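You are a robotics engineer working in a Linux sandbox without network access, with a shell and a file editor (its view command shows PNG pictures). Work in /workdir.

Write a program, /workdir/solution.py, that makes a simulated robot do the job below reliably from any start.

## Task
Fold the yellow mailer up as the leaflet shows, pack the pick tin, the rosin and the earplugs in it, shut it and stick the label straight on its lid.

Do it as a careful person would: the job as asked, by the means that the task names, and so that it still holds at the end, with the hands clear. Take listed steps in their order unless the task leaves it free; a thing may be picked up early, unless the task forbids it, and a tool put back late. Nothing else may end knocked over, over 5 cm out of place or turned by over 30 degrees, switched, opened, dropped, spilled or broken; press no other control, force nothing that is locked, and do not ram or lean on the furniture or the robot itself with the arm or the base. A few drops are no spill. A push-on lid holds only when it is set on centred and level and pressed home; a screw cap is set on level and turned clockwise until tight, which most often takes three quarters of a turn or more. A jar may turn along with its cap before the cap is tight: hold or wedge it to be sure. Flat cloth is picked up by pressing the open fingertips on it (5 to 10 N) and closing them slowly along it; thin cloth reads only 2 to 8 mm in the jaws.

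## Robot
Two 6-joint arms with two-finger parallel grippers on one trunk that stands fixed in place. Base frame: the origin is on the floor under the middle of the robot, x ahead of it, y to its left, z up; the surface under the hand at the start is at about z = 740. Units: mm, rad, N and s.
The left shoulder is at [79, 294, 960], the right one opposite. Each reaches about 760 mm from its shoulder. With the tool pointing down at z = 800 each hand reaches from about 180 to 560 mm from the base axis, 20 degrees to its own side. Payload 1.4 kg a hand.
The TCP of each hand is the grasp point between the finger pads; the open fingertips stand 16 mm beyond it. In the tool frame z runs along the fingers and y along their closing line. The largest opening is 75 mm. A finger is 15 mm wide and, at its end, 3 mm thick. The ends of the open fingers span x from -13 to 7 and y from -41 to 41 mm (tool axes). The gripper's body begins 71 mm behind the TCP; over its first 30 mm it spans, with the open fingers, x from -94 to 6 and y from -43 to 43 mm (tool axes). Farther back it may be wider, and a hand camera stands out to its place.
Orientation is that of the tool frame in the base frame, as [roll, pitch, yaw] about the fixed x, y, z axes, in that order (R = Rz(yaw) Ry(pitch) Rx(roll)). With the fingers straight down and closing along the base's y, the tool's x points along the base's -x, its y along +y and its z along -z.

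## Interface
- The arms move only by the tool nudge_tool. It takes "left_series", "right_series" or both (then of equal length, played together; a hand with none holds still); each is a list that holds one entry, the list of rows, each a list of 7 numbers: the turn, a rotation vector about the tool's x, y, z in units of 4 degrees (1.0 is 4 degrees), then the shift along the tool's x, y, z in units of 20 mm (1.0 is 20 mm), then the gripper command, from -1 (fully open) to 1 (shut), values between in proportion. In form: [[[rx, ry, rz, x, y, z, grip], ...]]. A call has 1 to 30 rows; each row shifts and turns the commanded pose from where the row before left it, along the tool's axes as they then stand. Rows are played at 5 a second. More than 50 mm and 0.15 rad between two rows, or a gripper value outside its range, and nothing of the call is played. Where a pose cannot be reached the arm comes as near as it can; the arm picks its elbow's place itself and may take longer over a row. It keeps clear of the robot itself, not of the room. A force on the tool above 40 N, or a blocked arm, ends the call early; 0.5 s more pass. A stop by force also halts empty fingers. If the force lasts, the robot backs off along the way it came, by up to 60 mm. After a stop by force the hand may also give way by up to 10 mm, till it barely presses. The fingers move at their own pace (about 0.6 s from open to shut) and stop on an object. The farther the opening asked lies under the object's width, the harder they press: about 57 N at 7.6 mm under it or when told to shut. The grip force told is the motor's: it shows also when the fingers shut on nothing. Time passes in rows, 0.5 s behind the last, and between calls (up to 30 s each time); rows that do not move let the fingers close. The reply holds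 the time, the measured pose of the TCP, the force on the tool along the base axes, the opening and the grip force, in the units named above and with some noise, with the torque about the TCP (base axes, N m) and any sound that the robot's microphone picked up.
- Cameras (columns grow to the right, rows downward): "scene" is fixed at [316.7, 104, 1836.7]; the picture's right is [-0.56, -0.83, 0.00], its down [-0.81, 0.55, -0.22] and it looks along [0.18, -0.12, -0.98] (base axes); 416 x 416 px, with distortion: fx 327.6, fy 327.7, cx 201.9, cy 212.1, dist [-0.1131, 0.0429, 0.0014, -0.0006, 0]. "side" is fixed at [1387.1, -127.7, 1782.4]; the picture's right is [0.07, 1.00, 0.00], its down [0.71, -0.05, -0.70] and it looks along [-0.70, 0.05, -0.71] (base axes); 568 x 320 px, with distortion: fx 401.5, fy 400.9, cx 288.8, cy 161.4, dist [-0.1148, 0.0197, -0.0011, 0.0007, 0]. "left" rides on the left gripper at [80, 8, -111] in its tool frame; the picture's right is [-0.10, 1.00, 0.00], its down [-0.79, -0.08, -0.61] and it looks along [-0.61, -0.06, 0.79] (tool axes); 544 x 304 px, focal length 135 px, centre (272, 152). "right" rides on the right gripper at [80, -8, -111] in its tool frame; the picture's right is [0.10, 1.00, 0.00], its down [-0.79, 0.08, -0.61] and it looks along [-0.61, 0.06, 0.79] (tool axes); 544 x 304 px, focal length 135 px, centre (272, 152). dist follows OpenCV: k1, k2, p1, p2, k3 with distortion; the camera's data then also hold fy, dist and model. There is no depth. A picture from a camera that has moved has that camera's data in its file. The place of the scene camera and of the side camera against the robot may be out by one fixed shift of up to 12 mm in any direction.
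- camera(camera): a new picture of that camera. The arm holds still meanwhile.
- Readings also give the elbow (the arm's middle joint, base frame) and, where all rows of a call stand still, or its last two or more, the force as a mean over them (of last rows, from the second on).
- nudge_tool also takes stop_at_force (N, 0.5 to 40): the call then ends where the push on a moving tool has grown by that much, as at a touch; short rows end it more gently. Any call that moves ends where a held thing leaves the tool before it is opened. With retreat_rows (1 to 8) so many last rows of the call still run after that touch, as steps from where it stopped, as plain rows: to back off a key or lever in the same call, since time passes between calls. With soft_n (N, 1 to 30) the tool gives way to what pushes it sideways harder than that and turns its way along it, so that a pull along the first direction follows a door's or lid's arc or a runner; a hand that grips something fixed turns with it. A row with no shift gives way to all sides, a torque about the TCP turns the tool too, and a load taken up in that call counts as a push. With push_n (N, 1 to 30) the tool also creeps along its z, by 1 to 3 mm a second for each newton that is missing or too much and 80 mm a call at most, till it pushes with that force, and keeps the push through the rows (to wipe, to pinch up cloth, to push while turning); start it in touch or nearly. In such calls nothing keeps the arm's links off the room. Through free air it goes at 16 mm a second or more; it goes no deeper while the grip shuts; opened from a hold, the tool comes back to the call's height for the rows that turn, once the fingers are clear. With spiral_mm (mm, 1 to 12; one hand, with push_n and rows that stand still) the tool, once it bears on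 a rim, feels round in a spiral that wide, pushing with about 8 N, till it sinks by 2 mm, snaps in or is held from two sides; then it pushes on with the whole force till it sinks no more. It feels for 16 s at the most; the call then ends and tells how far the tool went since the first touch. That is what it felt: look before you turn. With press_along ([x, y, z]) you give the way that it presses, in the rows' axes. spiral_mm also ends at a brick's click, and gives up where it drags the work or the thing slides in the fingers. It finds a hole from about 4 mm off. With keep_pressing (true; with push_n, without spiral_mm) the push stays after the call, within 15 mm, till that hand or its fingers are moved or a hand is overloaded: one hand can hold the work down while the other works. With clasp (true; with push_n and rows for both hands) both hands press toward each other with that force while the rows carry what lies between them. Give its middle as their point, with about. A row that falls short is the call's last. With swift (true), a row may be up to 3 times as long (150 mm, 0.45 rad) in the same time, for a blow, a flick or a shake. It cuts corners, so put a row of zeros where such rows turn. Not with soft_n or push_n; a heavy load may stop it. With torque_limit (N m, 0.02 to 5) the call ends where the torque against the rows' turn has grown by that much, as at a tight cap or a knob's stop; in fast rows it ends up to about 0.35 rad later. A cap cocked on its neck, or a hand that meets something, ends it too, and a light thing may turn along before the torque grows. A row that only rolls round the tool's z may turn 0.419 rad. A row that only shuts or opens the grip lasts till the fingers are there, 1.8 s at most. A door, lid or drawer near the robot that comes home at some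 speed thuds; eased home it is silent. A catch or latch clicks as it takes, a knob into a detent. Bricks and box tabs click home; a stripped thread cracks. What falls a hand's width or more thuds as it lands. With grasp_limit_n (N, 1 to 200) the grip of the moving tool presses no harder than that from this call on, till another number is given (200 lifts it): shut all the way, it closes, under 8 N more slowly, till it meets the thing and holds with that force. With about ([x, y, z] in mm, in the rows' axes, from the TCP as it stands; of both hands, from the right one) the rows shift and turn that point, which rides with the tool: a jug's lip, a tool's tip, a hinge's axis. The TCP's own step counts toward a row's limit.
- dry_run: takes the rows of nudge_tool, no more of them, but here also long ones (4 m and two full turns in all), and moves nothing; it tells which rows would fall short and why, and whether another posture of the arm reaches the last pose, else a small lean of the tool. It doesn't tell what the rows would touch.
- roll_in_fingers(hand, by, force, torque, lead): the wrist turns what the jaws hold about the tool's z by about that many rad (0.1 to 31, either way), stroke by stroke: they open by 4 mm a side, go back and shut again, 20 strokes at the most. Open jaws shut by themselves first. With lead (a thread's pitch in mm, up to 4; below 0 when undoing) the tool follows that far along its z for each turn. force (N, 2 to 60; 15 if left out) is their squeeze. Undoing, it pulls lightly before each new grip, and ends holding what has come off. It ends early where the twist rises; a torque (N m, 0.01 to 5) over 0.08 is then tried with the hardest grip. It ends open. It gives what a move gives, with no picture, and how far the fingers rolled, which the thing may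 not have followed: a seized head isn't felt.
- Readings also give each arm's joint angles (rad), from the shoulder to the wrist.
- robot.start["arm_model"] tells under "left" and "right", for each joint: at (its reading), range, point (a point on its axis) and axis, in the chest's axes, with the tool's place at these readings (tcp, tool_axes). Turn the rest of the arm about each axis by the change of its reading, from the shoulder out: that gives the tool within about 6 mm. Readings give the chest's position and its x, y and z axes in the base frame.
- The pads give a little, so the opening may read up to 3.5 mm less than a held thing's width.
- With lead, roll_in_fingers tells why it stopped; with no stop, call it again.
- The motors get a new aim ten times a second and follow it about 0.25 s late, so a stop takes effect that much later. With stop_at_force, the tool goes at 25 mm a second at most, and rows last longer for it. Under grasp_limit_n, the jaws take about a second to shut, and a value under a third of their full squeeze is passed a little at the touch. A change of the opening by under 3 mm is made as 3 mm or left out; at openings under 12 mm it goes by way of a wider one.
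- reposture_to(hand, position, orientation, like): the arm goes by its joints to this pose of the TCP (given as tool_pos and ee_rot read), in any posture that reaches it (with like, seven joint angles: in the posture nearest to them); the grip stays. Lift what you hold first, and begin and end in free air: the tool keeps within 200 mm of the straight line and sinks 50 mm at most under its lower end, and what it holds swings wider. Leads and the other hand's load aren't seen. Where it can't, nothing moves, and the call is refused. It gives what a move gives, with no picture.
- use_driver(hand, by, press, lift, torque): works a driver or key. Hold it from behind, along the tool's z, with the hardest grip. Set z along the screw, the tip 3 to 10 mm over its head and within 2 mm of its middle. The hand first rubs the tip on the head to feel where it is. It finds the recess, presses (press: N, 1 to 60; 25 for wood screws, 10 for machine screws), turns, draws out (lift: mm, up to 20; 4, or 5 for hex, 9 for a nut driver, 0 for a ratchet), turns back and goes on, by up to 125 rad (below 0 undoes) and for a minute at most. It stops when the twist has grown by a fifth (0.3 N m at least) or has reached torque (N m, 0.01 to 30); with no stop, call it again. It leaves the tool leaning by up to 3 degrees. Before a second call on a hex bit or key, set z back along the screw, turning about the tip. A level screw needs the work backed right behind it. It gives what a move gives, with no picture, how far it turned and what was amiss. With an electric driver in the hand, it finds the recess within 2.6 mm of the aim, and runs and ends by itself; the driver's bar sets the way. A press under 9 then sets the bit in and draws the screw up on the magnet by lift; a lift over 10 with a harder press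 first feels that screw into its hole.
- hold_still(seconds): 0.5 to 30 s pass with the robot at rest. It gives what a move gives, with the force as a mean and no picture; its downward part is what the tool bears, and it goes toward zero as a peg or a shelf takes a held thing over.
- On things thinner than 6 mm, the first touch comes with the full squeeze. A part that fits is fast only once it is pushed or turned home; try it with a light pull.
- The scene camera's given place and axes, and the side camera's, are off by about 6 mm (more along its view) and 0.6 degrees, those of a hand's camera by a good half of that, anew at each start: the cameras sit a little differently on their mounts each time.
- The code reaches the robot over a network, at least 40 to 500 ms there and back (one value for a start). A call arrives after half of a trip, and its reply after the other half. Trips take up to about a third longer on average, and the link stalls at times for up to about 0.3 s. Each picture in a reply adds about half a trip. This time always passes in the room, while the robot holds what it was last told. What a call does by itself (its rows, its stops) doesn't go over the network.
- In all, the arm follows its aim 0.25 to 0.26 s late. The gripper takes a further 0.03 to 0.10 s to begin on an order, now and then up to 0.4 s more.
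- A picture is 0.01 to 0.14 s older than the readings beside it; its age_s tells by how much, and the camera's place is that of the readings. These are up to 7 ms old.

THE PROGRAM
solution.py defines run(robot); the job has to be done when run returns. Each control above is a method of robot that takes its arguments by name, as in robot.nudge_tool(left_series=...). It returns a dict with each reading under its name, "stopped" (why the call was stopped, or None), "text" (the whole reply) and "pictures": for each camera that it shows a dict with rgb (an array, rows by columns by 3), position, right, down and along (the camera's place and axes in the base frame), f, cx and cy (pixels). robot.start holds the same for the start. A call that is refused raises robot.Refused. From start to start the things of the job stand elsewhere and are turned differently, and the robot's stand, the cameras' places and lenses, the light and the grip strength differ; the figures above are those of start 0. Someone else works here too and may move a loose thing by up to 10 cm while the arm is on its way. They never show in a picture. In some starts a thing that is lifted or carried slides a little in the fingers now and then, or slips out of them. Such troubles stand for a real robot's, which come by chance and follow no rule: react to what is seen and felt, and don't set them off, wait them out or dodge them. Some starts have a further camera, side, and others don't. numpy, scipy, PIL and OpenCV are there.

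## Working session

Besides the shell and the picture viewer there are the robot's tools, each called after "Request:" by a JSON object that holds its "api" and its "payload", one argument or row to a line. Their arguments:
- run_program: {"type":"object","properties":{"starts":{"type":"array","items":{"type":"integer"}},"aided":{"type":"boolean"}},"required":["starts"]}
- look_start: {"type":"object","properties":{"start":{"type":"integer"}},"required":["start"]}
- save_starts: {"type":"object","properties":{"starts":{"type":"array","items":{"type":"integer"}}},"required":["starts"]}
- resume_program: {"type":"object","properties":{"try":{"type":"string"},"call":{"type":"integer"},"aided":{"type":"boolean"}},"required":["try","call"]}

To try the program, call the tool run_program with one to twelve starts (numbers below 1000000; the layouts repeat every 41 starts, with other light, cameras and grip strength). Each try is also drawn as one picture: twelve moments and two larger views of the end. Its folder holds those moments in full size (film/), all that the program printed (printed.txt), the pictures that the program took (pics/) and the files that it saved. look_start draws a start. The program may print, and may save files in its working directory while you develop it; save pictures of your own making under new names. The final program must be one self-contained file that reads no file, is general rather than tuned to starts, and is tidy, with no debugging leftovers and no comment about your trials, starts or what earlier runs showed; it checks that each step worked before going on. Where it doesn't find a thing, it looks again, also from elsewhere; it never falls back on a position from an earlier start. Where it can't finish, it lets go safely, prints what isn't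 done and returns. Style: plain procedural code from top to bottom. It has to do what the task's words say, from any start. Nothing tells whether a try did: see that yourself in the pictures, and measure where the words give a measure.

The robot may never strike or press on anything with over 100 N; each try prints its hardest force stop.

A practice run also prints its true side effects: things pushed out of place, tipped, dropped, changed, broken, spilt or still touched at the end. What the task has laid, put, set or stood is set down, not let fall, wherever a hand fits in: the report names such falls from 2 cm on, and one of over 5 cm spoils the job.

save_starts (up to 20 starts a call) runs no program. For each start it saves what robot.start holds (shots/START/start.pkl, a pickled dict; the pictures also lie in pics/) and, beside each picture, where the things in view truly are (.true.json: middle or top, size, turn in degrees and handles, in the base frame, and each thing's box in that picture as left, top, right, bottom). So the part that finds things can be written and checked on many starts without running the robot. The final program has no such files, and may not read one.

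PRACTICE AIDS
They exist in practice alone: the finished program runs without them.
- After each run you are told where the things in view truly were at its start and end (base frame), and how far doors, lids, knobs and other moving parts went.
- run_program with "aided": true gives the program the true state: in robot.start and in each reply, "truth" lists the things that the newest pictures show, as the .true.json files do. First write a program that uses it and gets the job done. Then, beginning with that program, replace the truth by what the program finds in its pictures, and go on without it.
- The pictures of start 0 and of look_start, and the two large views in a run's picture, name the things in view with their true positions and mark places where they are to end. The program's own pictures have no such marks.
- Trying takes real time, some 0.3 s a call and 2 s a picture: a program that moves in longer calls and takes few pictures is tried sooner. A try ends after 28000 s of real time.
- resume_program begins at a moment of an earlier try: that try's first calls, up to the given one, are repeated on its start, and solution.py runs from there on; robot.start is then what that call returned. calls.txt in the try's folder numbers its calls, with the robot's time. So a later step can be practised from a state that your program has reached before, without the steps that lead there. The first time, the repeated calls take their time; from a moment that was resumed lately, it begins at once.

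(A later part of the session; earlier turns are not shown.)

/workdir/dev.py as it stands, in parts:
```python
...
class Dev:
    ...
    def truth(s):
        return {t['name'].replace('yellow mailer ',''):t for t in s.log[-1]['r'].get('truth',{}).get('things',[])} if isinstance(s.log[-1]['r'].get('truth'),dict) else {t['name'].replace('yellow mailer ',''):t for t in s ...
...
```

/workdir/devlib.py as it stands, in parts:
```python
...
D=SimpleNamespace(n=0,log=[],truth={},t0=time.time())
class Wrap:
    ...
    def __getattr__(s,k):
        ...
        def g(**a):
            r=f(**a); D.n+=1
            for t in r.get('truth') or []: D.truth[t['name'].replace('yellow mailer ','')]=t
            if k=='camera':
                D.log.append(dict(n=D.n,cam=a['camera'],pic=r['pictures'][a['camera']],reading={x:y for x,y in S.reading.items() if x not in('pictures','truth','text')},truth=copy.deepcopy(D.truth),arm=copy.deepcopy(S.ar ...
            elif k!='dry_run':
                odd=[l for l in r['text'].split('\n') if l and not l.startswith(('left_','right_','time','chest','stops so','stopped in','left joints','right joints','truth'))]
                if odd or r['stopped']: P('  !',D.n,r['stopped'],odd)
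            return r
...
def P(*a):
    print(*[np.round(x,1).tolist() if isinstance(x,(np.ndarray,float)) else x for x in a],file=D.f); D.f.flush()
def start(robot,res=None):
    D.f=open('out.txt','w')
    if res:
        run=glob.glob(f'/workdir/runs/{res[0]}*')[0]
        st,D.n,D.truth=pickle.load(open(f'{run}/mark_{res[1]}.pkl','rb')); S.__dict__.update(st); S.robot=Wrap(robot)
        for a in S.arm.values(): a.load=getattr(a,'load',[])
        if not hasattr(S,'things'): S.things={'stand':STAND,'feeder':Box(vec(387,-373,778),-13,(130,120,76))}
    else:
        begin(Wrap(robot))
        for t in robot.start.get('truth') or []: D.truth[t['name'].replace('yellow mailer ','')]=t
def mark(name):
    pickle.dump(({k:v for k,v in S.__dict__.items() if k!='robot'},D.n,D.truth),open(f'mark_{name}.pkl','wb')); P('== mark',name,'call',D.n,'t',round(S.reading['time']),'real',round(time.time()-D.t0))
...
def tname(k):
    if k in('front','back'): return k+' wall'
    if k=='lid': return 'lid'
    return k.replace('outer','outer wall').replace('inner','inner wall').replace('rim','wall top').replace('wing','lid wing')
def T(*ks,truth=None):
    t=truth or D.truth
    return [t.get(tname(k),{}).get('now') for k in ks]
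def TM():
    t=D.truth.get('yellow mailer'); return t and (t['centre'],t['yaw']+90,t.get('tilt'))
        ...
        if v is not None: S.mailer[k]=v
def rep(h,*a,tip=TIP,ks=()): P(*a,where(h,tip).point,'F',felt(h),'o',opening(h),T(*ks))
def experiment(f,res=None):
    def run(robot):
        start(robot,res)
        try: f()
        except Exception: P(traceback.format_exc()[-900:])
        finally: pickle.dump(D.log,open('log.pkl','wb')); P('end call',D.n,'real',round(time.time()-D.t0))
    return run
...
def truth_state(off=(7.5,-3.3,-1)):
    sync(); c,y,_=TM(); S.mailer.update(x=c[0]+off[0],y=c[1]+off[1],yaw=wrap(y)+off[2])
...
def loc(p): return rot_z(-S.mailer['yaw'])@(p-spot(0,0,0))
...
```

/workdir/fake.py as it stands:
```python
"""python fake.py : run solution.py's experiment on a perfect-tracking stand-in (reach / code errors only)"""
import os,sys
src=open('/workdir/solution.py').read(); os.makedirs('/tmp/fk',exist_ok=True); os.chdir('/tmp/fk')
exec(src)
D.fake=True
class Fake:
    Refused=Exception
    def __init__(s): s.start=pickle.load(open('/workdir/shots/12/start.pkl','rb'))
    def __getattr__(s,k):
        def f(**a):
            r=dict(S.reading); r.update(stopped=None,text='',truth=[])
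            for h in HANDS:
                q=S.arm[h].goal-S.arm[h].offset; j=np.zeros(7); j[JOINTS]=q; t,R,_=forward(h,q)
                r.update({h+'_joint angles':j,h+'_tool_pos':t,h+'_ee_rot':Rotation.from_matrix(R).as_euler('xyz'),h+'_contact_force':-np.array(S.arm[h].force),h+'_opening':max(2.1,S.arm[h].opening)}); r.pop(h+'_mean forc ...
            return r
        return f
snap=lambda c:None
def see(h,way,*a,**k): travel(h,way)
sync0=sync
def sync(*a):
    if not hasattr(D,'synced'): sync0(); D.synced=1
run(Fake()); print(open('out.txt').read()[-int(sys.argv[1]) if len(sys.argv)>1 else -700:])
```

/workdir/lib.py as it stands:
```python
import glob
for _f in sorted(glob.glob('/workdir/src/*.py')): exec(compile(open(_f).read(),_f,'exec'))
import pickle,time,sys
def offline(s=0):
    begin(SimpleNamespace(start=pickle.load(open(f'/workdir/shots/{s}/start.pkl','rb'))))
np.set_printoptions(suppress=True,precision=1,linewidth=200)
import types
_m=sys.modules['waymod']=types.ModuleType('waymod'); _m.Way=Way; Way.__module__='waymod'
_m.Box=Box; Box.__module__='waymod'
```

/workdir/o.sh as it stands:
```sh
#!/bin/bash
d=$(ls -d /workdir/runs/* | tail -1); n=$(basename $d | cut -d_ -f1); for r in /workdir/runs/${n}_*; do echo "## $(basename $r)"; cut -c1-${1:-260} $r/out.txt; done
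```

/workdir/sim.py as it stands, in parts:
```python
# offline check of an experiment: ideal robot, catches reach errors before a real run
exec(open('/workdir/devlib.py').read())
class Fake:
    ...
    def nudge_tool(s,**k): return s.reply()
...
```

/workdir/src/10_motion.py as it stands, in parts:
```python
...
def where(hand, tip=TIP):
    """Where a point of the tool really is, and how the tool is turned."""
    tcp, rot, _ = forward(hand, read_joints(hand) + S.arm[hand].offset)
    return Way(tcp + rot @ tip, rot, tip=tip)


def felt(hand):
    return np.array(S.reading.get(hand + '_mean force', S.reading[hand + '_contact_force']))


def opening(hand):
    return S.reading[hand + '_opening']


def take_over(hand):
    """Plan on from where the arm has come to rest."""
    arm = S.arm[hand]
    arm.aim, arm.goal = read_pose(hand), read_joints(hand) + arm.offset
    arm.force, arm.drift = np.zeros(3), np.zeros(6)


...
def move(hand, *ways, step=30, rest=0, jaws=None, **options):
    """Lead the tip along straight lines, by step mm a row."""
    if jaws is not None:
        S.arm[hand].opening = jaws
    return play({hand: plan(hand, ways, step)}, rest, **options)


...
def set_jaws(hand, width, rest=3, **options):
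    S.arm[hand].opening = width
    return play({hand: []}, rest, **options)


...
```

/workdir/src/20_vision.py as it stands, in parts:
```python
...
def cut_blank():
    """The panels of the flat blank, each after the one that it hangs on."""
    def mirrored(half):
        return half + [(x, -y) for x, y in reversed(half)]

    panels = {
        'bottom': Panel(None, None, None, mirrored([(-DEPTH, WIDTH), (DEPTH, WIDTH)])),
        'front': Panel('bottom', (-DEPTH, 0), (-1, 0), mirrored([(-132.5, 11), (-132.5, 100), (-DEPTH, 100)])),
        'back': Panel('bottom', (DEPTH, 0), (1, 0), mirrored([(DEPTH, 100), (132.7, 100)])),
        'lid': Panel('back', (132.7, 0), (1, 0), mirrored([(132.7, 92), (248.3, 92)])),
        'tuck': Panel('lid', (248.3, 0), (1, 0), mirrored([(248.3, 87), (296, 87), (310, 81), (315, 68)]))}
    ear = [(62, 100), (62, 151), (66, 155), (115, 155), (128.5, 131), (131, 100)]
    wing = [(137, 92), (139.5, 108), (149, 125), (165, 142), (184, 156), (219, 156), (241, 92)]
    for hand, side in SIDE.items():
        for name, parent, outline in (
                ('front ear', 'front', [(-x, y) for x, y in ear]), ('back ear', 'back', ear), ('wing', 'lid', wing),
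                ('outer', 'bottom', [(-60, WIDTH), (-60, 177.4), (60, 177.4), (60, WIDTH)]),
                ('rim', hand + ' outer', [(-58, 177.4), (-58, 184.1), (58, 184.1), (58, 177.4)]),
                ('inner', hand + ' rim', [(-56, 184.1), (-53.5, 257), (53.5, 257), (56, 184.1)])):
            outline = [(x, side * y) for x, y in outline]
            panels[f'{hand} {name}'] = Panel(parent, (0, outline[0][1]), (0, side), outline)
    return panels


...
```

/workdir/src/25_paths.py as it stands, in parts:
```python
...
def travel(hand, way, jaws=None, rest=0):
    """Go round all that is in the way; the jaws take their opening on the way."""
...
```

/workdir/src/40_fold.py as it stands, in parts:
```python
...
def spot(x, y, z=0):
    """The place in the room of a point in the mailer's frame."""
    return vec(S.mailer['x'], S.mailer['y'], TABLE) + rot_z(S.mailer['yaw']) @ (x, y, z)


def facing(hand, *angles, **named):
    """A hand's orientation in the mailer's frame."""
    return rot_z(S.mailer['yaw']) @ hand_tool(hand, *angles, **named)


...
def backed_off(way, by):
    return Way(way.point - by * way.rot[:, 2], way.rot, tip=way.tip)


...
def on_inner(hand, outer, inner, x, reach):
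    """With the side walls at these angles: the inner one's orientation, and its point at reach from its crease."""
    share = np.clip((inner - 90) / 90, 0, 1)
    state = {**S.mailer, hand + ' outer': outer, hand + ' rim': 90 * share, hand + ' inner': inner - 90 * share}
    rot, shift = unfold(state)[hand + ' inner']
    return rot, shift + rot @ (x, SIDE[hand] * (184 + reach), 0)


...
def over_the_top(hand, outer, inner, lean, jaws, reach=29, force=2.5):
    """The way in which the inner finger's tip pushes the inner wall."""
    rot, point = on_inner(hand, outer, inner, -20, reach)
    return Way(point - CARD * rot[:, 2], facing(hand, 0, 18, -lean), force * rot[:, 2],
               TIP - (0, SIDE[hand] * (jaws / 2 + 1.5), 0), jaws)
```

View /workdir/v/m.png

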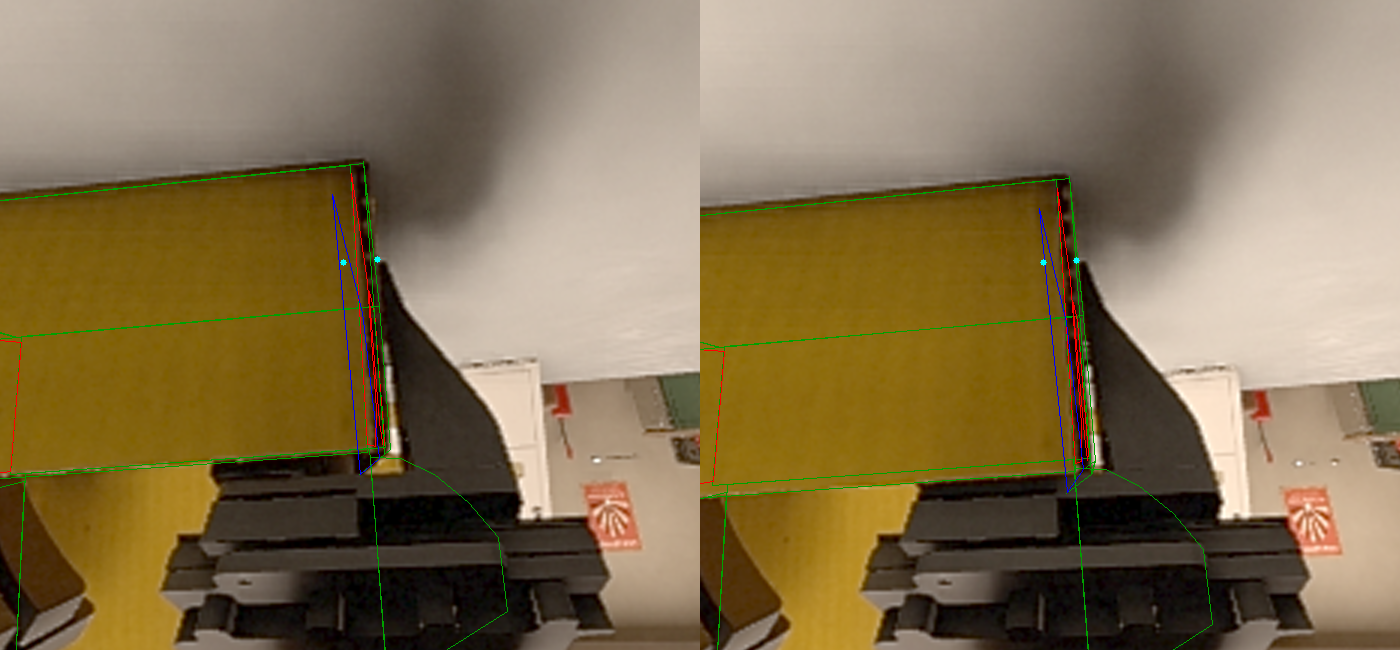

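View /workdir/v/leaflet.png

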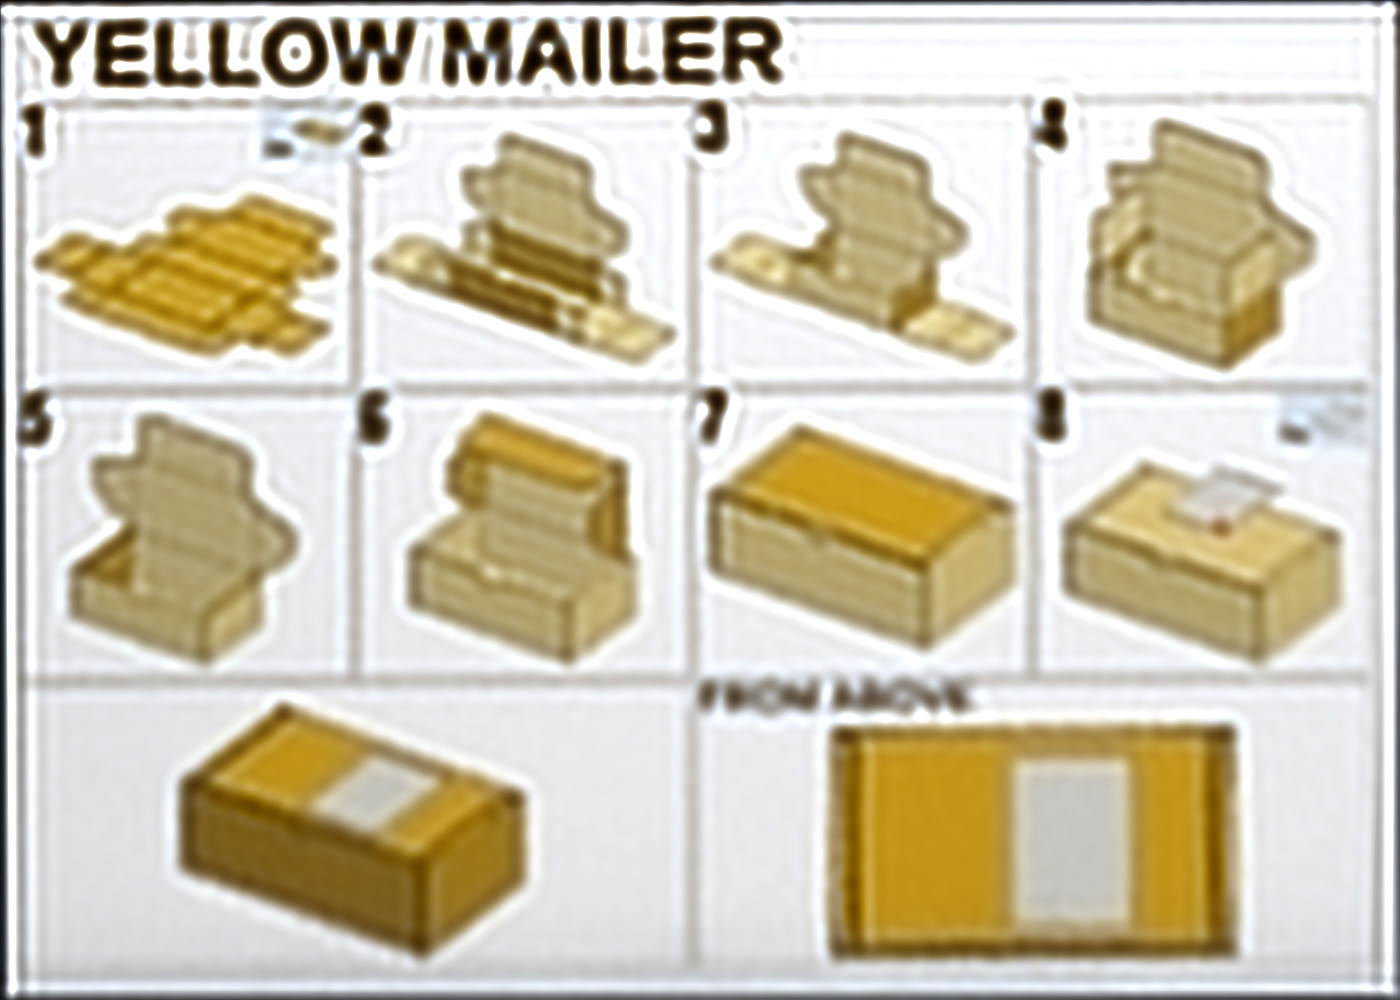

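```bash
cd /workdir
cat > solution.py <<'E'
exec(open('/workdir/devlib.py').read())
def exp():
    h='left'; o='right'; truth_state(); ks=(h+' outer',h+' rim',h+' inner','front','back',h+' front ear',h+' back ear')
    def go(W,t,**k): move(h,*W,step=6,rest=2,**k); snap(h); rep(h,t,loc(where(h).point),S.reading[h+'_grip_force'],tip=W[-1].tip,ks=ks); P('   ',TM()); truth_state()
    R=facing(h,0,36,0)
    go([Way(spot(12,95,28),R,jaws=26)],'tilt'); R=facing(h,0,36,0)
    go([Way(spot(12,97,19),R,jaws=24)],'low'); mark('low')
    set_jaws(h,0,rest=7,grasp_limit_n=8); snap(h); rep(h,'shut',S.reading[h+'_grip_force'],ks=ks); truth_state()
    rail=vec(6,0,-71); p=Way(spot(12,100,15),R).point+R@(rail-TIP); P(loc(p),loc(where(h,rail).point))
    for f in (8,16,24,32,38):
        go([Way(p,R,-f*UP,rail)],f'down{f}')
    go([Way(p,R,-25*UP,rail)],'hard',grasp_limit_n=200)
    go([Way(p+3*UP,R,tip=rail)],'rel')
    w=where(h); set_jaws(h,40,rest=3); snap(h); rep(h,'open',ks=ks); take_over(h); move(h,w._replace(point=w.point+80*UP),step=15); snap(h); P(T(*ks))
    mark('rolled')
run=experiment(exp,('045','deep'))
E
python fake.py 300
```

```text
-0.0, -0.0, -0.0] o 2.1 [90.3, 38.3, 125.2, 84.7, 81.2, 90.2, 89.9]
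    ([411.0, 0.0, 741.0], -4.0, 0)
open [439.2, 95.3, 758.0] F [-0.0, -0.0, -0.0] o 40 [90.3, 38.3, 125.2, 84.7, 81.2, 90.2, 89.9]
[90.3, 38.3, 125.2, 84.7, 81.2, 90.2, 89.9]
== mark rolled call 324 t 665 real 0
end call 324 real 0
```

Request:
{"api": "resume_program", "payload": {
  "try": "045_start12",
  "call": 312,
  "aided": true
}}

```text
start 12: the program ran to its end; ended at 693 s after 24 calls; force stops 0; side effects: merch mailer front is still touched; picture: runs/048_start12/film.png
truly, at the start (base frame, mm): yellow mailer middle [334.0, 1.0, 741.0], turned -89.0 degrees; pick tin middle [260.0, 361.0, 748.0], turned -108.0 degrees; yellow mailer inside top [338.0, 1.0, 743.0], turned -89.0 degrees; rosin middle [469.0, 374.0, 748.0], turned -80.0 degrees; earplugs middle [374.0, 350.0, 748.0], turned -97.0 degrees; label middle [342.0, -362.0, 815.0], turned -102.0 degrees; yellow mailer left inner wall middle [330.0, 221.0, 741.0], turned to 0.0 degrees (shut 90.0, open 0.0); yellow mailer left wall top middle [330.0, 181.0, 741.0], turned to 0.0 degrees (shut 90.0, open 0.0); yellow mailer front wall middle [238.0, -1.0, 741.0], turned to 0.0 degrees (shut 90.0, open 0.0); yellow mailer right front ear middle [241.0, -128.0, 741.0], turned to -0.0 degrees (shut 90.0, open 0.0); yellow mailer left outer wall middle [331.0, 141.0, 741.0], turned to -0.0 degrees (shut 90.0, open 0.0); yellow mailer right outer wall middle [336.0, -140.0, 741.0], turned to -0.0 degrees (shut 90.0, open 0.0); yellow mailer left back ear middle [426.0, 129.0, 741.0], turned to 0.0 degrees (shut 90.0, open 0.0); yellow mailer right wall top middle [337.0, -180.0, 741.0], turned to 0.0 degrees (shut 90.0, open 0.0); yellow mailer back wall middle [430.0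, 2.0, 741.0], turned to -0.0 degrees (shut 90.0, open 0.0); yellow mailer left front ear middle [237.0, 125.0, 741.0], turned to -0.0 degrees (shut 90.0, open 0.0)
truly, at the end (base frame, mm): yellow mailer middle [450.0, -8.0, 741.0], turned -100.0 degrees; pick tin middle [260.0, 361.0, 748.0], turned -108.0 degrees; yellow mailer inside top [454.0, -9.0, 743.0], turned -100.0 degrees; rosin middle [469.0, 374.0, 748.0], turned -80.0 degrees; earplugs middle [374.0, 350.0, 748.0], turned -97.0 degrees; label middle [340.0, -365.0, 815.0], turned -100.0 degrees; yellow mailer left inner wall middle [470.0, 105.0, 818.0], turned to 75.5 degrees (shut 90.0, open 0.0); yellow mailer front wall middle [386.0, 3.0, 778.0], turned to 81.7 degrees (shut 90.0, open 0.0); yellow mailer right front ear middle [393.0, -107.0, 780.0], turned to 75.0 degrees (shut 90.0, open 0.0); yellow mailer left wall top middle [476.0, 139.0, 803.0], turned to 34.9 degrees (shut 90.0, open 0.0); yellow mailer left front ear middle [430.0, 98.0, 781.0], turned to 87.0 degrees (shut 90.0, open 0.0); yellow mailer left back ear middle [505.0, 86.0, 781.0], turned to 84.6 degrees (shut 90.0, open 0.0); yellow mailer left outer wall middle [472.0, 116.0, 771.0], turned to 51.5 degrees (shut 90.0, open 0.0); yellow mailer right back ear middle [469.0, -115.0, 781.0], turned to 85.6 degrees (shut 90.0, open 0.0); yellow mailer left lid wing middle [554.0, 94.0, 870.0], turned to -12.4 degrees (shut 90.0, open 0.0); yellow mailer right outer wall middle [425.0, -147.0, 742.0], turned to 0.2 degrees (shut 90.0, open 0.0)
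truly, parts that move: yellow mailer left inner wall turns from 90 (shut) to 0 (open) degrees: 0 at the start, 0 to 125.6 on the way, 75.5 at the end; yellow mailer left wall top turns from 90 (shut) to 0 (open) degrees: 0 at the start, 0 to 59.6 on the way, 34.9 at the end; yellow mailer front wall turns from 90 (shut) to 0 (open) degrees: 0 at the start, 0 to 84.7 on the way, 81.7 at the end; yellow mailer right front ear turns from 90 (shut) to 0 (open) degrees: -0 at the start, -0 to 90 on the way, 75 at the end; yellow mailer left outer wall turns from 90 (shut) to 0 (open) degrees: -0 at the start, -0 to 90.3 on the way, 51.5 at the end; yellow mailer right outer wall turns from 90 (shut) to 0 (open) degrees: -0 at the start, -0 to 0.2 on the way, 0.2 at the end; yellow mailer left back ear turns from 90 (shut) to 0 (open) degrees: 0 at the start, 0 to 90 on the way, 84.6 at the end; yellow mailer right wall top turns from 90 (shut) to 0 (open) degrees: 0 at the start, 0 to 0 on the way, 0 at the end
```

```bash
cd /workdir; ./o.sh; python mont.py - -12:
```

```text
## 048_start12
tilt [8.6, 94.6, 29.4] 1.5 [435.3, 90.2, 769.4] F [1.3, -0.9, -0.1] o 25.9 [90.3, 34.9, 125.6, 84.6, 81.2, 90.0, 89.9]
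    ([431.0, 2.0, 742.0], -7.0, 0)
low [16.5, 90.1, 25.0] 1.7 [467.4, 85.6, 765.0] F [-3.2, 0.6, 3.2] o 23.1 [90.3, 40.9, 124.3, 83.3, 81.3, 90.1, 89.9]
    ([447.0, -5.0, 741.0], -14.0, 0)
== mark low call 316 t 670 real 13
shut 5.3 [468.0, 87.6, 764.3] F [-2.0, 0.6, 2.0] o 13.6 [90.3, 53.6, 121.9, 83.3, 81.4, 90.0, 90.0]
[-42.4, 93.3, 80.2] [-68.0, 93.3, 88.6]
down8 [2.1, 97.7, 12.4] 8.5 [430.9, 92.9, 820.1] F [-4.0, 2.5, 11.4] o 11.2 [90.3, 59.6, 119.8, 83.3, 81.5, 90.0, 90.0]
    ([453.0, -12.0, 741.0], -17.0, 0)
down16 [-12.1, 101.0, 10.4] 8.9 [430.0, 93.4, 818.7] F [-7.1, 4.1, 21.4] o 11.3 [90.3, 59.6, 119.3, 83.3, 81.6, 90.0, 90.0]
    ([453.0, -12.0, 741.0], -17.0, 0)
down24 [-14.4, 101.7, 7.4] 8.8 [428.5, 94.5, 816.1] F [-4.6, 2.5, 27.0] o 11.3 [90.3, 59.6, 119.0, 83.3, 81.7, 90.0, 90.0]
    ([453.0, -12.0, 741.0], -17.0, 0)
down32 [-19.3, 102.9, 3.7] 8.8 [425.3, 96.4, 813.3] F [-5.6, 3.3, 33.2] o 11.3 [90.3, 59.6, 118.7, 83.3, 81.8, 90.0, 90.0]
    ([453.0, -12.0, 741.0], -17.0, 0)
  ! 327 stopped in row 4 (left hand): the arm was blocked; the commanded pose is now the measured one []
down38 [-10.4, 99.6, 11.9] 6.6 [430.9, 92.4, 819.8] F [-3.9, 1.6, 38.5] o 10.9 [90.3, 59.6, 118.1, 83.3, 81.9, 90.0, 90.0]
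    ([453.0, -12.0, 741.0], -17.0, 0)
hard [-19.6, 104.2, 4.0] 57.4 [424.1, 98.0, 812.5] F [-1.5, 0.5, 28.6] o 9.0 [90.3, 59.6, 118.6, 83.1, 82.0, 89.9, 89.9]
    ([457.0, -12.0, 742.0], -15.0, 1)
rel [-13.3, 101.1, 12.3] 56.7 [428.2, 94.0, 819.7] F [-1.0, 0.6, 1.0] o 9.0 [90.3, 59.6, 118.7, 83.0, 82.0, 89.9, 89.9]
    ([456.0, -11.0, 742.0], -14.0, 0)
open [479.2, 84.7, 752.2] F [-0.4, -0.5, 0.2] o 40.0 [89.5, 59.6, 111.6, 82.2, 82.0, 89.5, 89.4]
[51.5, 34.9, 75.5, 81.7, 81.5, 87.0, 84.6]
== mark rolled call 336 t 693 real 67
end call 336 real 67
```

```bash
cd /workdir
python - <<'E'
s=open('src/40_fold.py').read()
s=s.replace("on_inner(hand, outer, inner, -20, reach)","on_inner(hand, outer, inner, 15, reach)").replace("facing(hand, 0, 18, -lean)","facing(hand, 0, 40, -lean)")
open('src/40_fold.py','w').write(s)
s=open('devlib.py').read()
s=s.replace("            for t in r.get('truth') or []: D.truth[t['name'].replace('yellow mailer ','')]=t\n","            for t in r.get('truth') or []: D.truth[t['name'].replace('yellow mailer ','')]=dict(t,n=D.n)\n")
s=s.replace("def rep(h,*a,tip=TIP,ks=()): P(*a,where(h,tip).point,'F',felt(h),'o',opening(h),T(*ks))",
"def TS(*ks): return ' '.join(str(T(k)[0])+('' if D.truth.get(tname(k),{}).get('n',0)>=D.n-2 else '?') for k in ks)\ndef rep(h,*a,tip=TIP,ks=()): P(*a,where(h,tip).point,'F',felt(h),'o',opening(h),TS(*ks))")
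open('devlib.py','w').write(s)
E
cat > solution.py <<'E'
exec(open('/workdir/devlib.py').read())
def exp():
    h='left'; o='right'; truth_state(); ks=(h+' outer',h+' rim',h+' inner','front','back',h+' front ear',h+' back ear')
    def go(W,t,**k): move(h,*W,step=8,rest=2,**k); snap(h); snap('side'); rep(h,t,loc(where(h).point),S.reading[h+'_grip_force'],tip=W[-1].tip,ks=ks); P('   ',TM())
    A,C=S.mailer[h+' outer'],S.mailer[h+' inner']+S.mailer[h+' rim']
    w=over_the_top(h,A-10,C,30,42,force=0); travel(h,backed_off(w,40),42)
    go([w]+[over_the_top(h,a,c,30,42) for a,c in np.linspace((A,C),(90,70),9)]+[over_the_top(h,90,c,l,42) for c,l in np.linspace((70,30),(95,18),5)],'C95')
    go([over_the_top(h,90,c,l,42,r) for c,l,r in np.linspace((95,18,29),(135,0,42),8)],'C135')
    go([over_the_top(h,90,c,0,13+42*sin(c),42,1.5) for c in np.linspace(140,165,5)],'C165'); truth_state()
    R=facing(h,0,40,0)
    go([Way(spot(15,96,27),R,jaws=24)],'low'); mark('low')
    set_jaws(h,0,rest=7,grasp_limit_n=9); snap(h); rep(h,'shut',S.reading[h+'_grip_force'],ks=ks)
    rail=vec(6,0,-71); p=Way(spot(15,100,19),R).point+R@(rail-TIP); P(loc(p),loc(where(h,rail).point))
    for f in (8,16,24,32):
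        go([Way(p,R,-f*UP,rail)],f'down{f}')
    go([Way(p,R,-32*UP,rail)],'hard',grasp_limit_n=200)
    go([Way(p+3*UP,R,tip=rail)],'rel')
    w=where(h); set_jaws(h,40,rest=3); snap(h); rep(h,'open',ks=ks); take_over(h); move(h,w._replace(point=w.point+80*UP),step=15); snap(h); P(T(*ks))
    mark('rolled')
run=experiment(exp,('044','lifted'))
E
python fake.py 300
```

```text
.3] F [-0.0, -0.0, -0.0] o 2.1 42.3? 0.5? 50.2? 84.7? 80.8? 88.1? 84.6?
    ([411.0, -1.0, 741.0], -3.0, 0)
open [440.4, 94.4, 762.0] F [-0.0, -0.0, -0.0] o 40 42.3? 0.5? 50.2? 84.7? 80.8? 88.1? 84.6?
[42.3, 0.5, 50.2, 84.7, 80.8, 88.1, 84.6]
== mark rolled call 314 t 643 real 0
end call 314 real 0
```

Request:
{"api": "resume_program", "payload": {
  "try": "044_start12",
  "call": 299,
  "aided": true
}}

```text
start 12: the program ran to its end; ended at 694 s after 38 calls; force stops 0; side effects: none; picture: runs/049_start12/film.png
truly, at the start (base frame, mm): yellow mailer middle [334.0, 1.0, 741.0], turned -89.0 degrees; pick tin middle [260.0, 361.0, 748.0], turned -108.0 degrees; yellow mailer inside top [338.0, 1.0, 743.0], turned -89.0 degrees; rosin middle [469.0, 374.0, 748.0], turned -80.0 degrees; earplugs middle [374.0, 350.0, 748.0], turned -97.0 degrees; label middle [342.0, -362.0, 815.0], turned -102.0 degrees; yellow mailer left inner wall middle [330.0, 221.0, 741.0], turned to 0.0 degrees (shut 90.0, open 0.0); yellow mailer left wall top middle [330.0, 181.0, 741.0], turned to 0.0 degrees (shut 90.0, open 0.0); yellow mailer front wall middle [238.0, -1.0, 741.0], turned to 0.0 degrees (shut 90.0, open 0.0); yellow mailer right front ear middle [241.0, -128.0, 741.0], turned to -0.0 degrees (shut 90.0, open 0.0); yellow mailer left outer wall middle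 [331.0, 141.0, 741.0], turned to -0.0 degrees (shut 90.0, open 0.0); yellow mailer right outer wall middle [336.0, -140.0, 741.0], turned to -0.0 degrees (shut 90.0, open 0.0); yellow mailer left back ear middle [426.0, 129.0, 741.0], turned to 0.0 degrees (shut 90.0, open 0.0); yellow mailer right wall top middle [337.0, -180.0, 741.0], turned to 0.0 degrees (shut 90.0, open 0.0); yellow mailer back wall middle [430.0, 2.0, 741.0], turned to -0.0 degrees (shut 90.0, open 0.0); yellow mailer left front ear middle [237.0, 125.0, 741.0], turned to -0.0 degrees (shut 90.0, open 0.0)
truly, at the end (base frame, mm): yellow mailer middle [407.0, 3.0, 741.0], turned -91.0 degrees; pick tin middle [260.0, 361.0, 748.0], turned -108.0 degrees; yellow mailer inside top [411.0, 3.0, 743.0], turned -91.0 degrees; rosin middle [469.0, 374.0, 748.0], turned -80.0 degrees; earplugs middle [374.0, 350.0, 748.0], turned -97.0 degrees; label middle [340.0, -365.0, 815.0], turned -100.0 degrees; yellow mailer left inner wall middle [408.0, 117.0, 819.0], turned to 69.9 degrees (shut 90.0, open 0.0); yellow mailer right front ear middle [369.0, -98.0, 780.0], turned to 85.6 degrees (shut 90.0, open 0.0); yellow mailer left lid wing middle [490.0, 122.0, 871.0], turned to -12.4 degrees (shut 90.0, open 0.0); yellow mailer right back ear middle [442.0, -99.0, 780.0], turned to 85.6 degrees (shut 90.0, open 0.0); yellow mailer front wall middle [344.0, 4.0, 778.0], turned to 84.4 degrees (shut 90.0, open 0.0); yellow mailer left wall top middle [408.0, 152.0, 804.0], turned to 38.6 degrees (shut 90.0, open 0.0); yellow mailer left back ear middle [445.0, 105.0, 780.0], turned to 84.7 degrees (shut 90.0, open 0.0); yellow mailer back wall middle [470.0, 3.0, 778.0], turned to 83.1 degrees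 (shut 90.0, open 0.0); yellow mailer right outer wall middle [405.0, -137.0, 742.0], turned to 0.2 degrees (shut 90.0, open 0.0); yellow mailer left outer wall middle [408.0, 130.0, 771.0], turned to 52.3 degrees (shut 90.0, open 0.0)
truly, parts that move: yellow mailer left inner wall turns from 90 (shut) to 0 (open) degrees: 0 at the start, 0 to 120.9 on the way, 69.9 at the end; yellow mailer left wall top turns from 90 (shut) to 0 (open) degrees: 0 at the start, 0 to 67.2 on the way, 38.6 at the end; yellow mailer front wall turns from 90 (shut) to 0 (open) degrees: 0 at the start, 0 to 84.7 on the way, 84.4 at the end; yellow mailer right front ear turns from 90 (shut) to 0 (open) degrees: -0 at the start, -0 to 90 on the way, 85.6 at the end; yellow mailer left outer wall turns from 90 (shut) to 0 (open) degrees: -0 at the start, -0 to 91.7 on the way, 52.3 at the end; yellow mailer right outer wall turns from 90 (shut) to 0 (open) degrees: -0 at the start, -0 to 0.2 on the way, 0.2 at the end; yellow mailer left back ear turns from 90 (shut) to 0 (open) degrees: 0 at the start, 0 to 122.9 on the way, 84.7 at the end; yellow mailer right wall top turns from 90 (shut) to 0 (open) degrees: 0 at the start, 0 to 0 on the way, -0 at the end
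```

```bash
cd /workdir; ./o.sh; python mont.py - -18:-6
```

```text
## 049_start12
C95 [11.2, 101.3, 69.8] 0.2 [435.4, 74.4, 816.2] F [-1.7, 1.1, 3.0] o 42.2 76.1 9.6 102.6 84.7 80.5 89.1 88.1
    ([411.0, -1.0, 741.0], -3.0, 0)
C135 [26.9, 85.7, 68.4] 1.7 [449.7, 56.9, 808.7] F [-4.4, 0.2, 9.2] o 42.4 90.1 8.4 102.8 84.7 85.4 89.7 122.1
    ([411.0, -1.0, 741.0], -3.0, 0)
C165 [37.6, 90.6, 73.7] 7.2 [461.6, 70.1, 814.1] F [-8.0, 1.4, 17.6] o 25.3 91.7 2.1 109.5 84.4 86.0 108.3 122.6
    ([412.0, -1.0, 741.0], -4.0, 0)
low [43.9, 90.1, 73.0] 8.3 [471.1, 81.7, 813.0] F [-12.7, 3.9, 20.9] o 25.5 91.7 2.6 109.7 84.4 85.8 108.3 120.8
    ([414.0, -1.0, 741.0], -5.0, 0)
== mark low call 313 t 664 real 114
shut 7.0 [472.2, 81.4, 811.5] F [-10.8, 4.0, 20.0] o 25.3 91.6 4.6 111.1 84.4 85.4 107.6 114.4
[-44.2, 100.0, 80.3] [-22.3, 90.7, 123.7]
down8 [45.8, 91.3, 64.8] 10.9 [405.7, 89.2, 856.5] F [-14.2, 3.8, 28.6] o 25.9 91.5 5.1 113.1 84.4 85.5 105.7 111.3
    ([414.0, -1.0, 741.0], -5.0, 0)
down16 [46.0, 93.3, 61.4] 9.7 [405.6, 91.3, 852.6] F [-12.6, 4.6, 30.5] o 25.9 90.1 43.2 120.9 84.5 84.8 89.8 89.6
    ([414.0, -1.0, 741.0], -5.0, 0)
  ! 322 stopped in row 4 (left hand): the arm was blocked; the commanded pose is now the measured one []
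down24 [34.0, 99.4, 25.3] 25.7 [398.8, 98.4, 822.0] F [4.2, -2.2, 19.8] o 8.8 90.0 66.8 113.1 84.5 84.7 89.6 89.6
    ([414.0, -1.0, 742.0], -5.0, 0)
  ! 325 stopped in row 10 (left hand): the arm was blocked; the commanded pose is now the measured one []
down32 [33.4, 99.6, 25.8] 24.9 [397.8, 98.1, 822.1] F [6.6, 0.2, 22.0] o 8.7 90.0 67.1 112.9 84.5 84.7 89.6 89.6
    ([415.0, 0.0, 742.0], -5.0, 0)
  ! 328 stopped in row 10 (left hand): the arm was blocked; the commanded pose is now the measured one []
hard [32.0, 100.3, 24.9] 25.4 [396.7, 97.7, 821.7] F [2.9, 0.5, 19.1] o 8.7 90.0 67.2 112.8 84.5 84.6 89.6 89.6
    ([415.0, 0.0, 742.0], -4.0, 0)
rel [19.6, 101.2, 25.4] 25.4 [387.5, 99.0, 825.4] F [2.2, -0.7, -2.0] o 8.7 90.1 65.9 114.0 84.4 84.5 89.7 89.7
    ([408.0, 2.0, 742.0], -2.0, 0)
open [440.7, 94.5, 761.7] F [1.2, -0.0, -0.1] o 39.8 89.0 54.2 106.7 84.4 83.9 89.4 89.4
[52.3, 38.6, 69.9, 84.4, 83.1, 89.4, 84.7]
== mark rolled call 337 t 694 real 183
end call 337 real 183
```

```bash
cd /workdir
python - <<'E'
s=open('devlib.py').read()
s=s.replace("        for a in S.arm.values(): a.load","        if len(res)>2 and not getattr(D,'fake',0):\n            D.n=res[2]; S.reading=robot.start\n            for h in res[3:]: take_over(h)\n        for a in S.arm.values(): a.load")
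open('devlib.py','w').write(s)
E
cat > solution.py <<'E'
exec(open('/workdir/devlib.py').read())
def exp():
    h='left'; o='right'; ks=(h+' outer',h+' rim',h+' inner','front','back',h+' front ear',h+' back ear')
    rail=vec(6,0,-71)
    def tell(t): snap('side'); rep(h,t,loc(where(h).point),loc(where(h,rail).point),S.reading[h+'_grip_force'],ks=ks); P('   ',TM())
    snap('side'); truth_state(); tell('start')
    set_jaws(h,20,rest=3,grasp_limit_n=200); set_jaws(h,13,rest=3); tell('loose')
    w=where(h,rail); R=w.rot; p=w.point
    for f in (5,10,18):
        move(h,Way(p-2*UP,R,-f*UP,rail),step=4,rest=2); tell(f)
    for f in (22,30):
        r=S.robot.nudge_tool(left_series=[[[0,0,0,0,0,0,1-26/75]]*12],push_n=f,press_along=(R.T@-UP).tolist(),keep_pressing=True); S.reading=r; tell(('push',f))
    snap(h)
run=experiment(exp,('049','low',322,'left'))
E
```

```text
(no output)
```

Request:
{"api": "resume_program", "payload": {
  "try": "049_start12",
  "call": 322,
  "aided": true
}}

```text
start 12: the program ran to its end; ended at 696 s after 16 calls; force stops 0; side effects: merch mailer is still touched; merch mailer left side is still touched; merch mailer left roll is still touched; picture: runs/050_start12/film.png
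truly, at the start (base frame, mm): yellow mailer middle [334.0, 1.0, 741.0], turned -89.0 degrees; pick tin middle [260.0, 361.0, 748.0], turned -108.0 degrees; yellow mailer inside top [338.0, 1.0, 743.0], turned -89.0 degrees; rosin middle [469.0, 374.0, 748.0], turned -80.0 degrees; earplugs middle [374.0, 350.0, 748.0], turned -97.0 degrees; label middle [342.0, -362.0, 815.0], turned -102.0 degrees; yellow mailer left inner wall middle [330.0, 221.0, 741.0], turned to 0.0 degrees (shut 90.0, open 0.0); yellow mailer left wall top middle [330.0, 181.0, 741.0], turned to 0.0 degrees (shut 90.0, open 0.0); yellow mailer front wall middle [238.0, -1.0, 741.0], turned to 0.0 degrees (shut 90.0, open 0.0); yellow mailer right front ear middle [241.0, -128.0, 741.0], turned to -0.0 degrees (shut 90.0, open 0.0); yellow mailer left outer wall middle [331.0, 141.0, 741.0], turned to -0.0 degrees (shut 90.0, open 0.0); yellow mailer right outer wall middle [336.0, -140.0, 741.0], turned to -0.0 degrees (shut 90.0, open 0.0); yellow mailer left back ear middle [426.0, 129.0, 741.0], turned to 0.0 degrees (shut 90.0, open 0.0); yellow mailer right wall top middle [337.0, -180.0, 741.0], turned to 0.0 degrees (shut 90.0, open 0.0); yellow mailer back wall middle [430.0, 2.0, 741.0], turned to -0.0 degrees (shut 90.0, open 0.0); yellow mailer left front ear middle [237.0, 125.0, 741.0], turned to -0.0 degrees (shut 90.0, open 0.0)
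truly, at the end (base frame, mm): yellow mailer middle [414.0, 0.0, 741.0], turned -96.0 degrees; pick tin middle [260.0, 361.0, 748.0], turned -108.0 degrees; yellow mailer inside top [418.0, -1.0, 743.0], turned -96.0 degrees; rosin middle [469.0, 374.0, 748.0], turned -80.0 degrees; earplugs middle [374.0, 350.0, 748.0], turned -97.0 degrees; label middle [340.0, -365.0, 815.0], turned -100.0 degrees; yellow mailer left back ear middle [460.0, 96.0, 779.0], turned to 89.5 degrees (shut 90.0, open 0.0); yellow mailer left inner wall middle [423.0, 94.0, 781.0], turned to 105.8 degrees (shut 90.0, open 0.0); yellow mailer left outer wall middle [424.0, 103.0, 779.0], turned to 89.7 degrees (shut 90.0, open 0.0); yellow mailer left wall top middle [424.0, 100.0, 817.0], turned to 70.3 degrees (shut 90.0, open 0.0); yellow mailer left front ear middle [388.0, 103.0, 780.0], turned to 89.5 degrees (shut 90.0, open 0.0); yellow mailer right front ear middle [369.0, -96.0, 780.0], turned to 90.0 degrees (shut 90.0, open 0.0); yellow mailer front wall middle [352.0, 6.0, 778.0], turned to 84.4 degrees (shut 90.0, open 0.0); yellow mailer right back ear middle [440.0, -105.0, 779.0], turned to 85.7 degrees (shut 90.0, open 0.0); yellow mailer back wall middle [477.0, -6.0, 779.0], turned to 84.6 degrees (shut 90.0, open 0.0); yellow mailer right outer wall middle [401.0, -140.0, 742.0], turned to 0.0 degrees (shut 90.0, open 0.0)
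truly, parts that move: yellow mailer left inner wall turns from 90 (shut) to 0 (open) degrees: 0 at the start, 0 to 120.9 on the way, 105.8 at the end; yellow mailer left wall top turns from 90 (shut) to 0 (open) degrees: 0 at the start, 0 to 70.3 on the way, 70.3 at the end; yellow mailer front wall turns from 90 (shut) to 0 (open) degrees: 0 at the start, 0 to 84.7 on the way, 84.4 at the end; yellow mailer right front ear turns from 90 (shut) to 0 (open) degrees: -0 at the start, -0 to 90 on the way, 90 at the end; yellow mailer left outer wall turns from 90 (shut) to 0 (open) degrees: -0 at the start, -0 to 91.7 on the way, 89.7 at the end; yellow mailer right outer wall turns from 90 (shut) to 0 (open) degrees: -0 at the start, -0 to -0 on the way, 0 at the end; yellow mailer left back ear turns from 90 (shut) to 0 (open) degrees: 0 at the start, 0 to 122.9 on the way, 89.5 at the end; yellow mailer right wall top turns from 90 (shut) to 0 (open) degrees: 0 at the start, 0 to 0 on the way, -0 at the end
```

```bash
cd /workdir; ./o.sh; python mont.py - -3:
```

```text
## 050_start12
start [30.3, 99.7, 25.3] [-33.3, 99.8, 82.0] 25.7 [462.1, 91.7, 765.3] F [4.2, -1.9, 20.3] o 8.8 90.0 66.8 113.1 84.5 84.7 89.6 89.6
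    ([414.0, -1.0, 742.0], -5.0, 0)
loose [30.5, 99.1, 26.1] [-33.2, 99.4, 82.7] 1.0 [462.2, 91.1, 766.1] F [0.8, -0.3, 1.9] o 13.0 90.0 61.1 114.5 84.4 84.6 89.6 89.6
    ([415.0, 0.0, 741.0], -5.0, 0)
5 [29.7, 99.1, 25.4] [-34.0, 99.6, 82.1] 0.9 [461.4, 91.2, 765.4] F [1.2, -0.7, 7.6] o 13.0 89.9 61.6 113.9 84.4 84.6 89.6 89.6
    ([415.0, 0.0, 741.0], -5.0, 0)
10 [29.2, 99.0, 25.1] [-34.3, 99.7, 81.9] 0.7 [460.9, 91.2, 765.1] F [-1.0, -0.1, 12.2] o 13.0 89.9 63.7 112.0 84.4 84.6 89.6 89.6
    ([415.0, 0.0, 741.0], -5.0, 0)
18 [27.5, 100.7, 23.3] [-35.7, 100.8, 80.4] 0.0 [459.4, 92.9, 763.3] F [-0.4, -0.8, 19.7] o 12.9 89.7 69.9 106.2 84.4 84.6 89.5 89.5
    ([414.0, 0.0, 742.0], -5.0, 0)
('push', 22) [27.4, 100.7, 23.0] [-36.0, 100.9, 79.9] 0.2 [459.3, 93.0, 763.0] F [-1.9, 0.8, 24.3] o 12.9 89.7 70.1 106.0 84.4 84.6 89.5 89.5
    ([414.0, 0.0, 741.0], -5.0, 0)
('push', 30) [27.1, 102.2, 19.7] [-37.1, 102.2, 75.7] 0.9 [459.2, 94.5, 759.7] F [-7.2, 2.2, 33.3] o 13.0 89.7 70.3 105.8 84.4 84.6 89.5 89.5
    ([414.0, 0.0, 741.0], -5.0, 0)
end call 338 real 113
```

```bash
cd /workdir
cat > solution.py <<'E'
exec(open('/workdir/devlib.py').read())
def exp():
    h='left'; o='right'; ks=(h+' outer',h+' rim',h+' inner','front','back',h+' front ear',h+' back ear')
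    rail=vec(6,0,-71)
    def tell(t): snap('side'); rep(h,t,loc(where(h).point),loc(where(h,rail).point),S.reading[h+'_grip_force'],ks=ks); P('   ',TM())
    snap('side'); truth_state()
    set_jaws(h,20,rest=3,grasp_limit_n=200); set_jaws(h,13,rest=3)
    w=where(h,rail); R=w.rot; p=w.point
    move(h,Way(p-2*UP,R,-18*UP,rail),step=4,rest=2); tell(18)
    for g in (5,9,14,25,200):
        set_jaws(h,0,rest=7,grasp_limit_n=g); tell(('grip',g))
    set_jaws(h,20,rest=3); tell('loose')
    set_jaws(h,0,rest=7); tell('again')
    move(h,Way(p+2*UP,R,tip=rail),step=4,rest=2); tell('rel')
    set_jaws(h,40,rest=3); tell('open')
    w=where(h); move(h,w._replace(point=w.point+80*UP),step=15); tell('up'); snap(h); mark('rolled')
run=experiment(exp,('049','low',322,'left'))
E
```

```text
(no output)
```

Request:
{"api": "resume_program", "payload": {
  "try": "049_start12",
  "call": 322,
  "aided": true
}}

```text
start 12: the program ran to its end; ended at 710 s after 26 calls; force stops 0; side effects: merch mailer is still touched; picture: runs/051_start12/film.png
truly, at the start (base frame, mm): yellow mailer middle [334.0, 1.0, 741.0], turned -89.0 degrees; pick tin middle [260.0, 361.0, 748.0], turned -108.0 degrees; yellow mailer inside top [338.0, 1.0, 743.0], turned -89.0 degrees; rosin middle [469.0, 374.0, 748.0], turned -80.0 degrees; earplugs middle [374.0, 350.0, 748.0], turned -97.0 degrees; label middle [342.0, -362.0, 815.0], turned -102.0 degrees; yellow mailer left inner wall middle [330.0, 221.0, 741.0], turned to 0.0 degrees (shut 90.0, open 0.0); yellow mailer left wall top middle [330.0, 181.0, 741.0], turned to 0.0 degrees (shut 90.0, open 0.0); yellow mailer front wall middle [238.0, -1.0, 741.0], turned to 0.0 degrees (shut 90.0, open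 0.0); yellow mailer right front ear middle [241.0, -128.0, 741.0], turned to -0.0 degrees (shut 90.0, open 0.0); yellow mailer left outer wall middle [331.0, 141.0, 741.0], turned to -0.0 degrees (shut 90.0, open 0.0); yellow mailer right outer wall middle [336.0, -140.0, 741.0], turned to -0.0 degrees (shut 90.0, open 0.0); yellow mailer left back ear middle [426.0, 129.0, 741.0], turned to 0.0 degrees (shut 90.0, open 0.0); yellow mailer right wall top middle [337.0, -180.0, 741.0], turned to 0.0 degrees (shut 90.0, open 0.0); yellow mailer back wall middle [430.0, 2.0, 741.0], turned to -0.0 degrees (shut 90.0, open 0.0); yellow mailer left front ear middle [237.0, 125.0, 741.0], turned to -0.0 degrees (shut 90.0, open 0.0)
truly, at the end (base frame, mm): yellow mailer middle [415.0, 4.0, 741.0], turned -94.0 degrees; pick tin middle [260.0, 361.0, 748.0], turned -108.0 degrees; yellow mailer inside top [419.0, 3.0, 743.0], turned -94.0 degrees; rosin middle [469.0, 374.0, 748.0], turned -80.0 degrees; earplugs middle [374.0, 350.0, 748.0], turned -97.0 degrees; label middle [340.0, -365.0, 815.0], turned -100.0 degrees; yellow mailer left inner wall middle [422.0, 116.0, 817.0], turned to 69.9 degrees (shut 90.0, open 0.0); yellow mailer right front ear middle [371.0, -95.0, 780.0], turned to 86.8 degrees (shut 90.0, open 0.0); yellow mailer left lid wing middle [503.0, 117.0, 871.0], turned to -12.4 degrees (shut 90.0, open 0.0); yellow mailer right back ear middle [444.0, -101.0, 780.0], turned to 85.6 degrees (shut 90.0, open 0.0); yellow mailer left wall top middle [425.0, 152.0, 804.0], turned to 41.4 degrees (shut 90.0, open 0.0); yellow mailer front wall middle [352.0, 8.0, 778.0], turned to 84.4 degrees (shut 90.0, open 0.0); yellow mailer left back ear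 middle [458.0, 103.0, 780.0], turned to 84.6 degrees (shut 90.0, open 0.0); yellow mailer left outer wall middle [423.0, 129.0, 771.0], turned to 52.3 degrees (shut 90.0, open 0.0); yellow mailer right outer wall middle [405.0, -137.0, 742.0], turned to 0.1 degrees (shut 90.0, open 0.0); yellow mailer left front ear middle [385.0, 106.0, 780.0], turned to 89.0 degrees (shut 90.0, open 0.0)
truly, parts that move: yellow mailer left inner wall turns from 90 (shut) to 0 (open) degrees: 0 at the start, 0 to 114.8 on the way, 69.9 at the end; yellow mailer left wall top turns from 90 (shut) to 0 (open) degrees: 0 at the start, 0 to 71.4 on the way, 41.4 at the end; yellow mailer front wall turns from 90 (shut) to 0 (open) degrees: 0 at the start, 0 to 84.5 on the way, 84.4 at the end; yellow mailer right front ear turns from 90 (shut) to 0 (open) degrees: -0 at the start, -0 to 90 on the way, 86.8 at the end; yellow mailer left outer wall turns from 90 (shut) to 0 (open) degrees: -0 at the start, -0 to 90 on the way, 52.3 at the end; yellow mailer right outer wall turns from 90 (shut) to 0 (open) degrees: -0 at the start, -0 to 0.1 on the way, 0.1 at the end; yellow mailer left back ear turns from 90 (shut) to 0 (open) degrees: 0 at the start, 0 to 89.6 on the way, 84.6 at the end; yellow mailer right wall top turns from 90 (shut) to 0 (open) degrees: 0 at the start, 0 to 0 on the way, 0 at the end
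```

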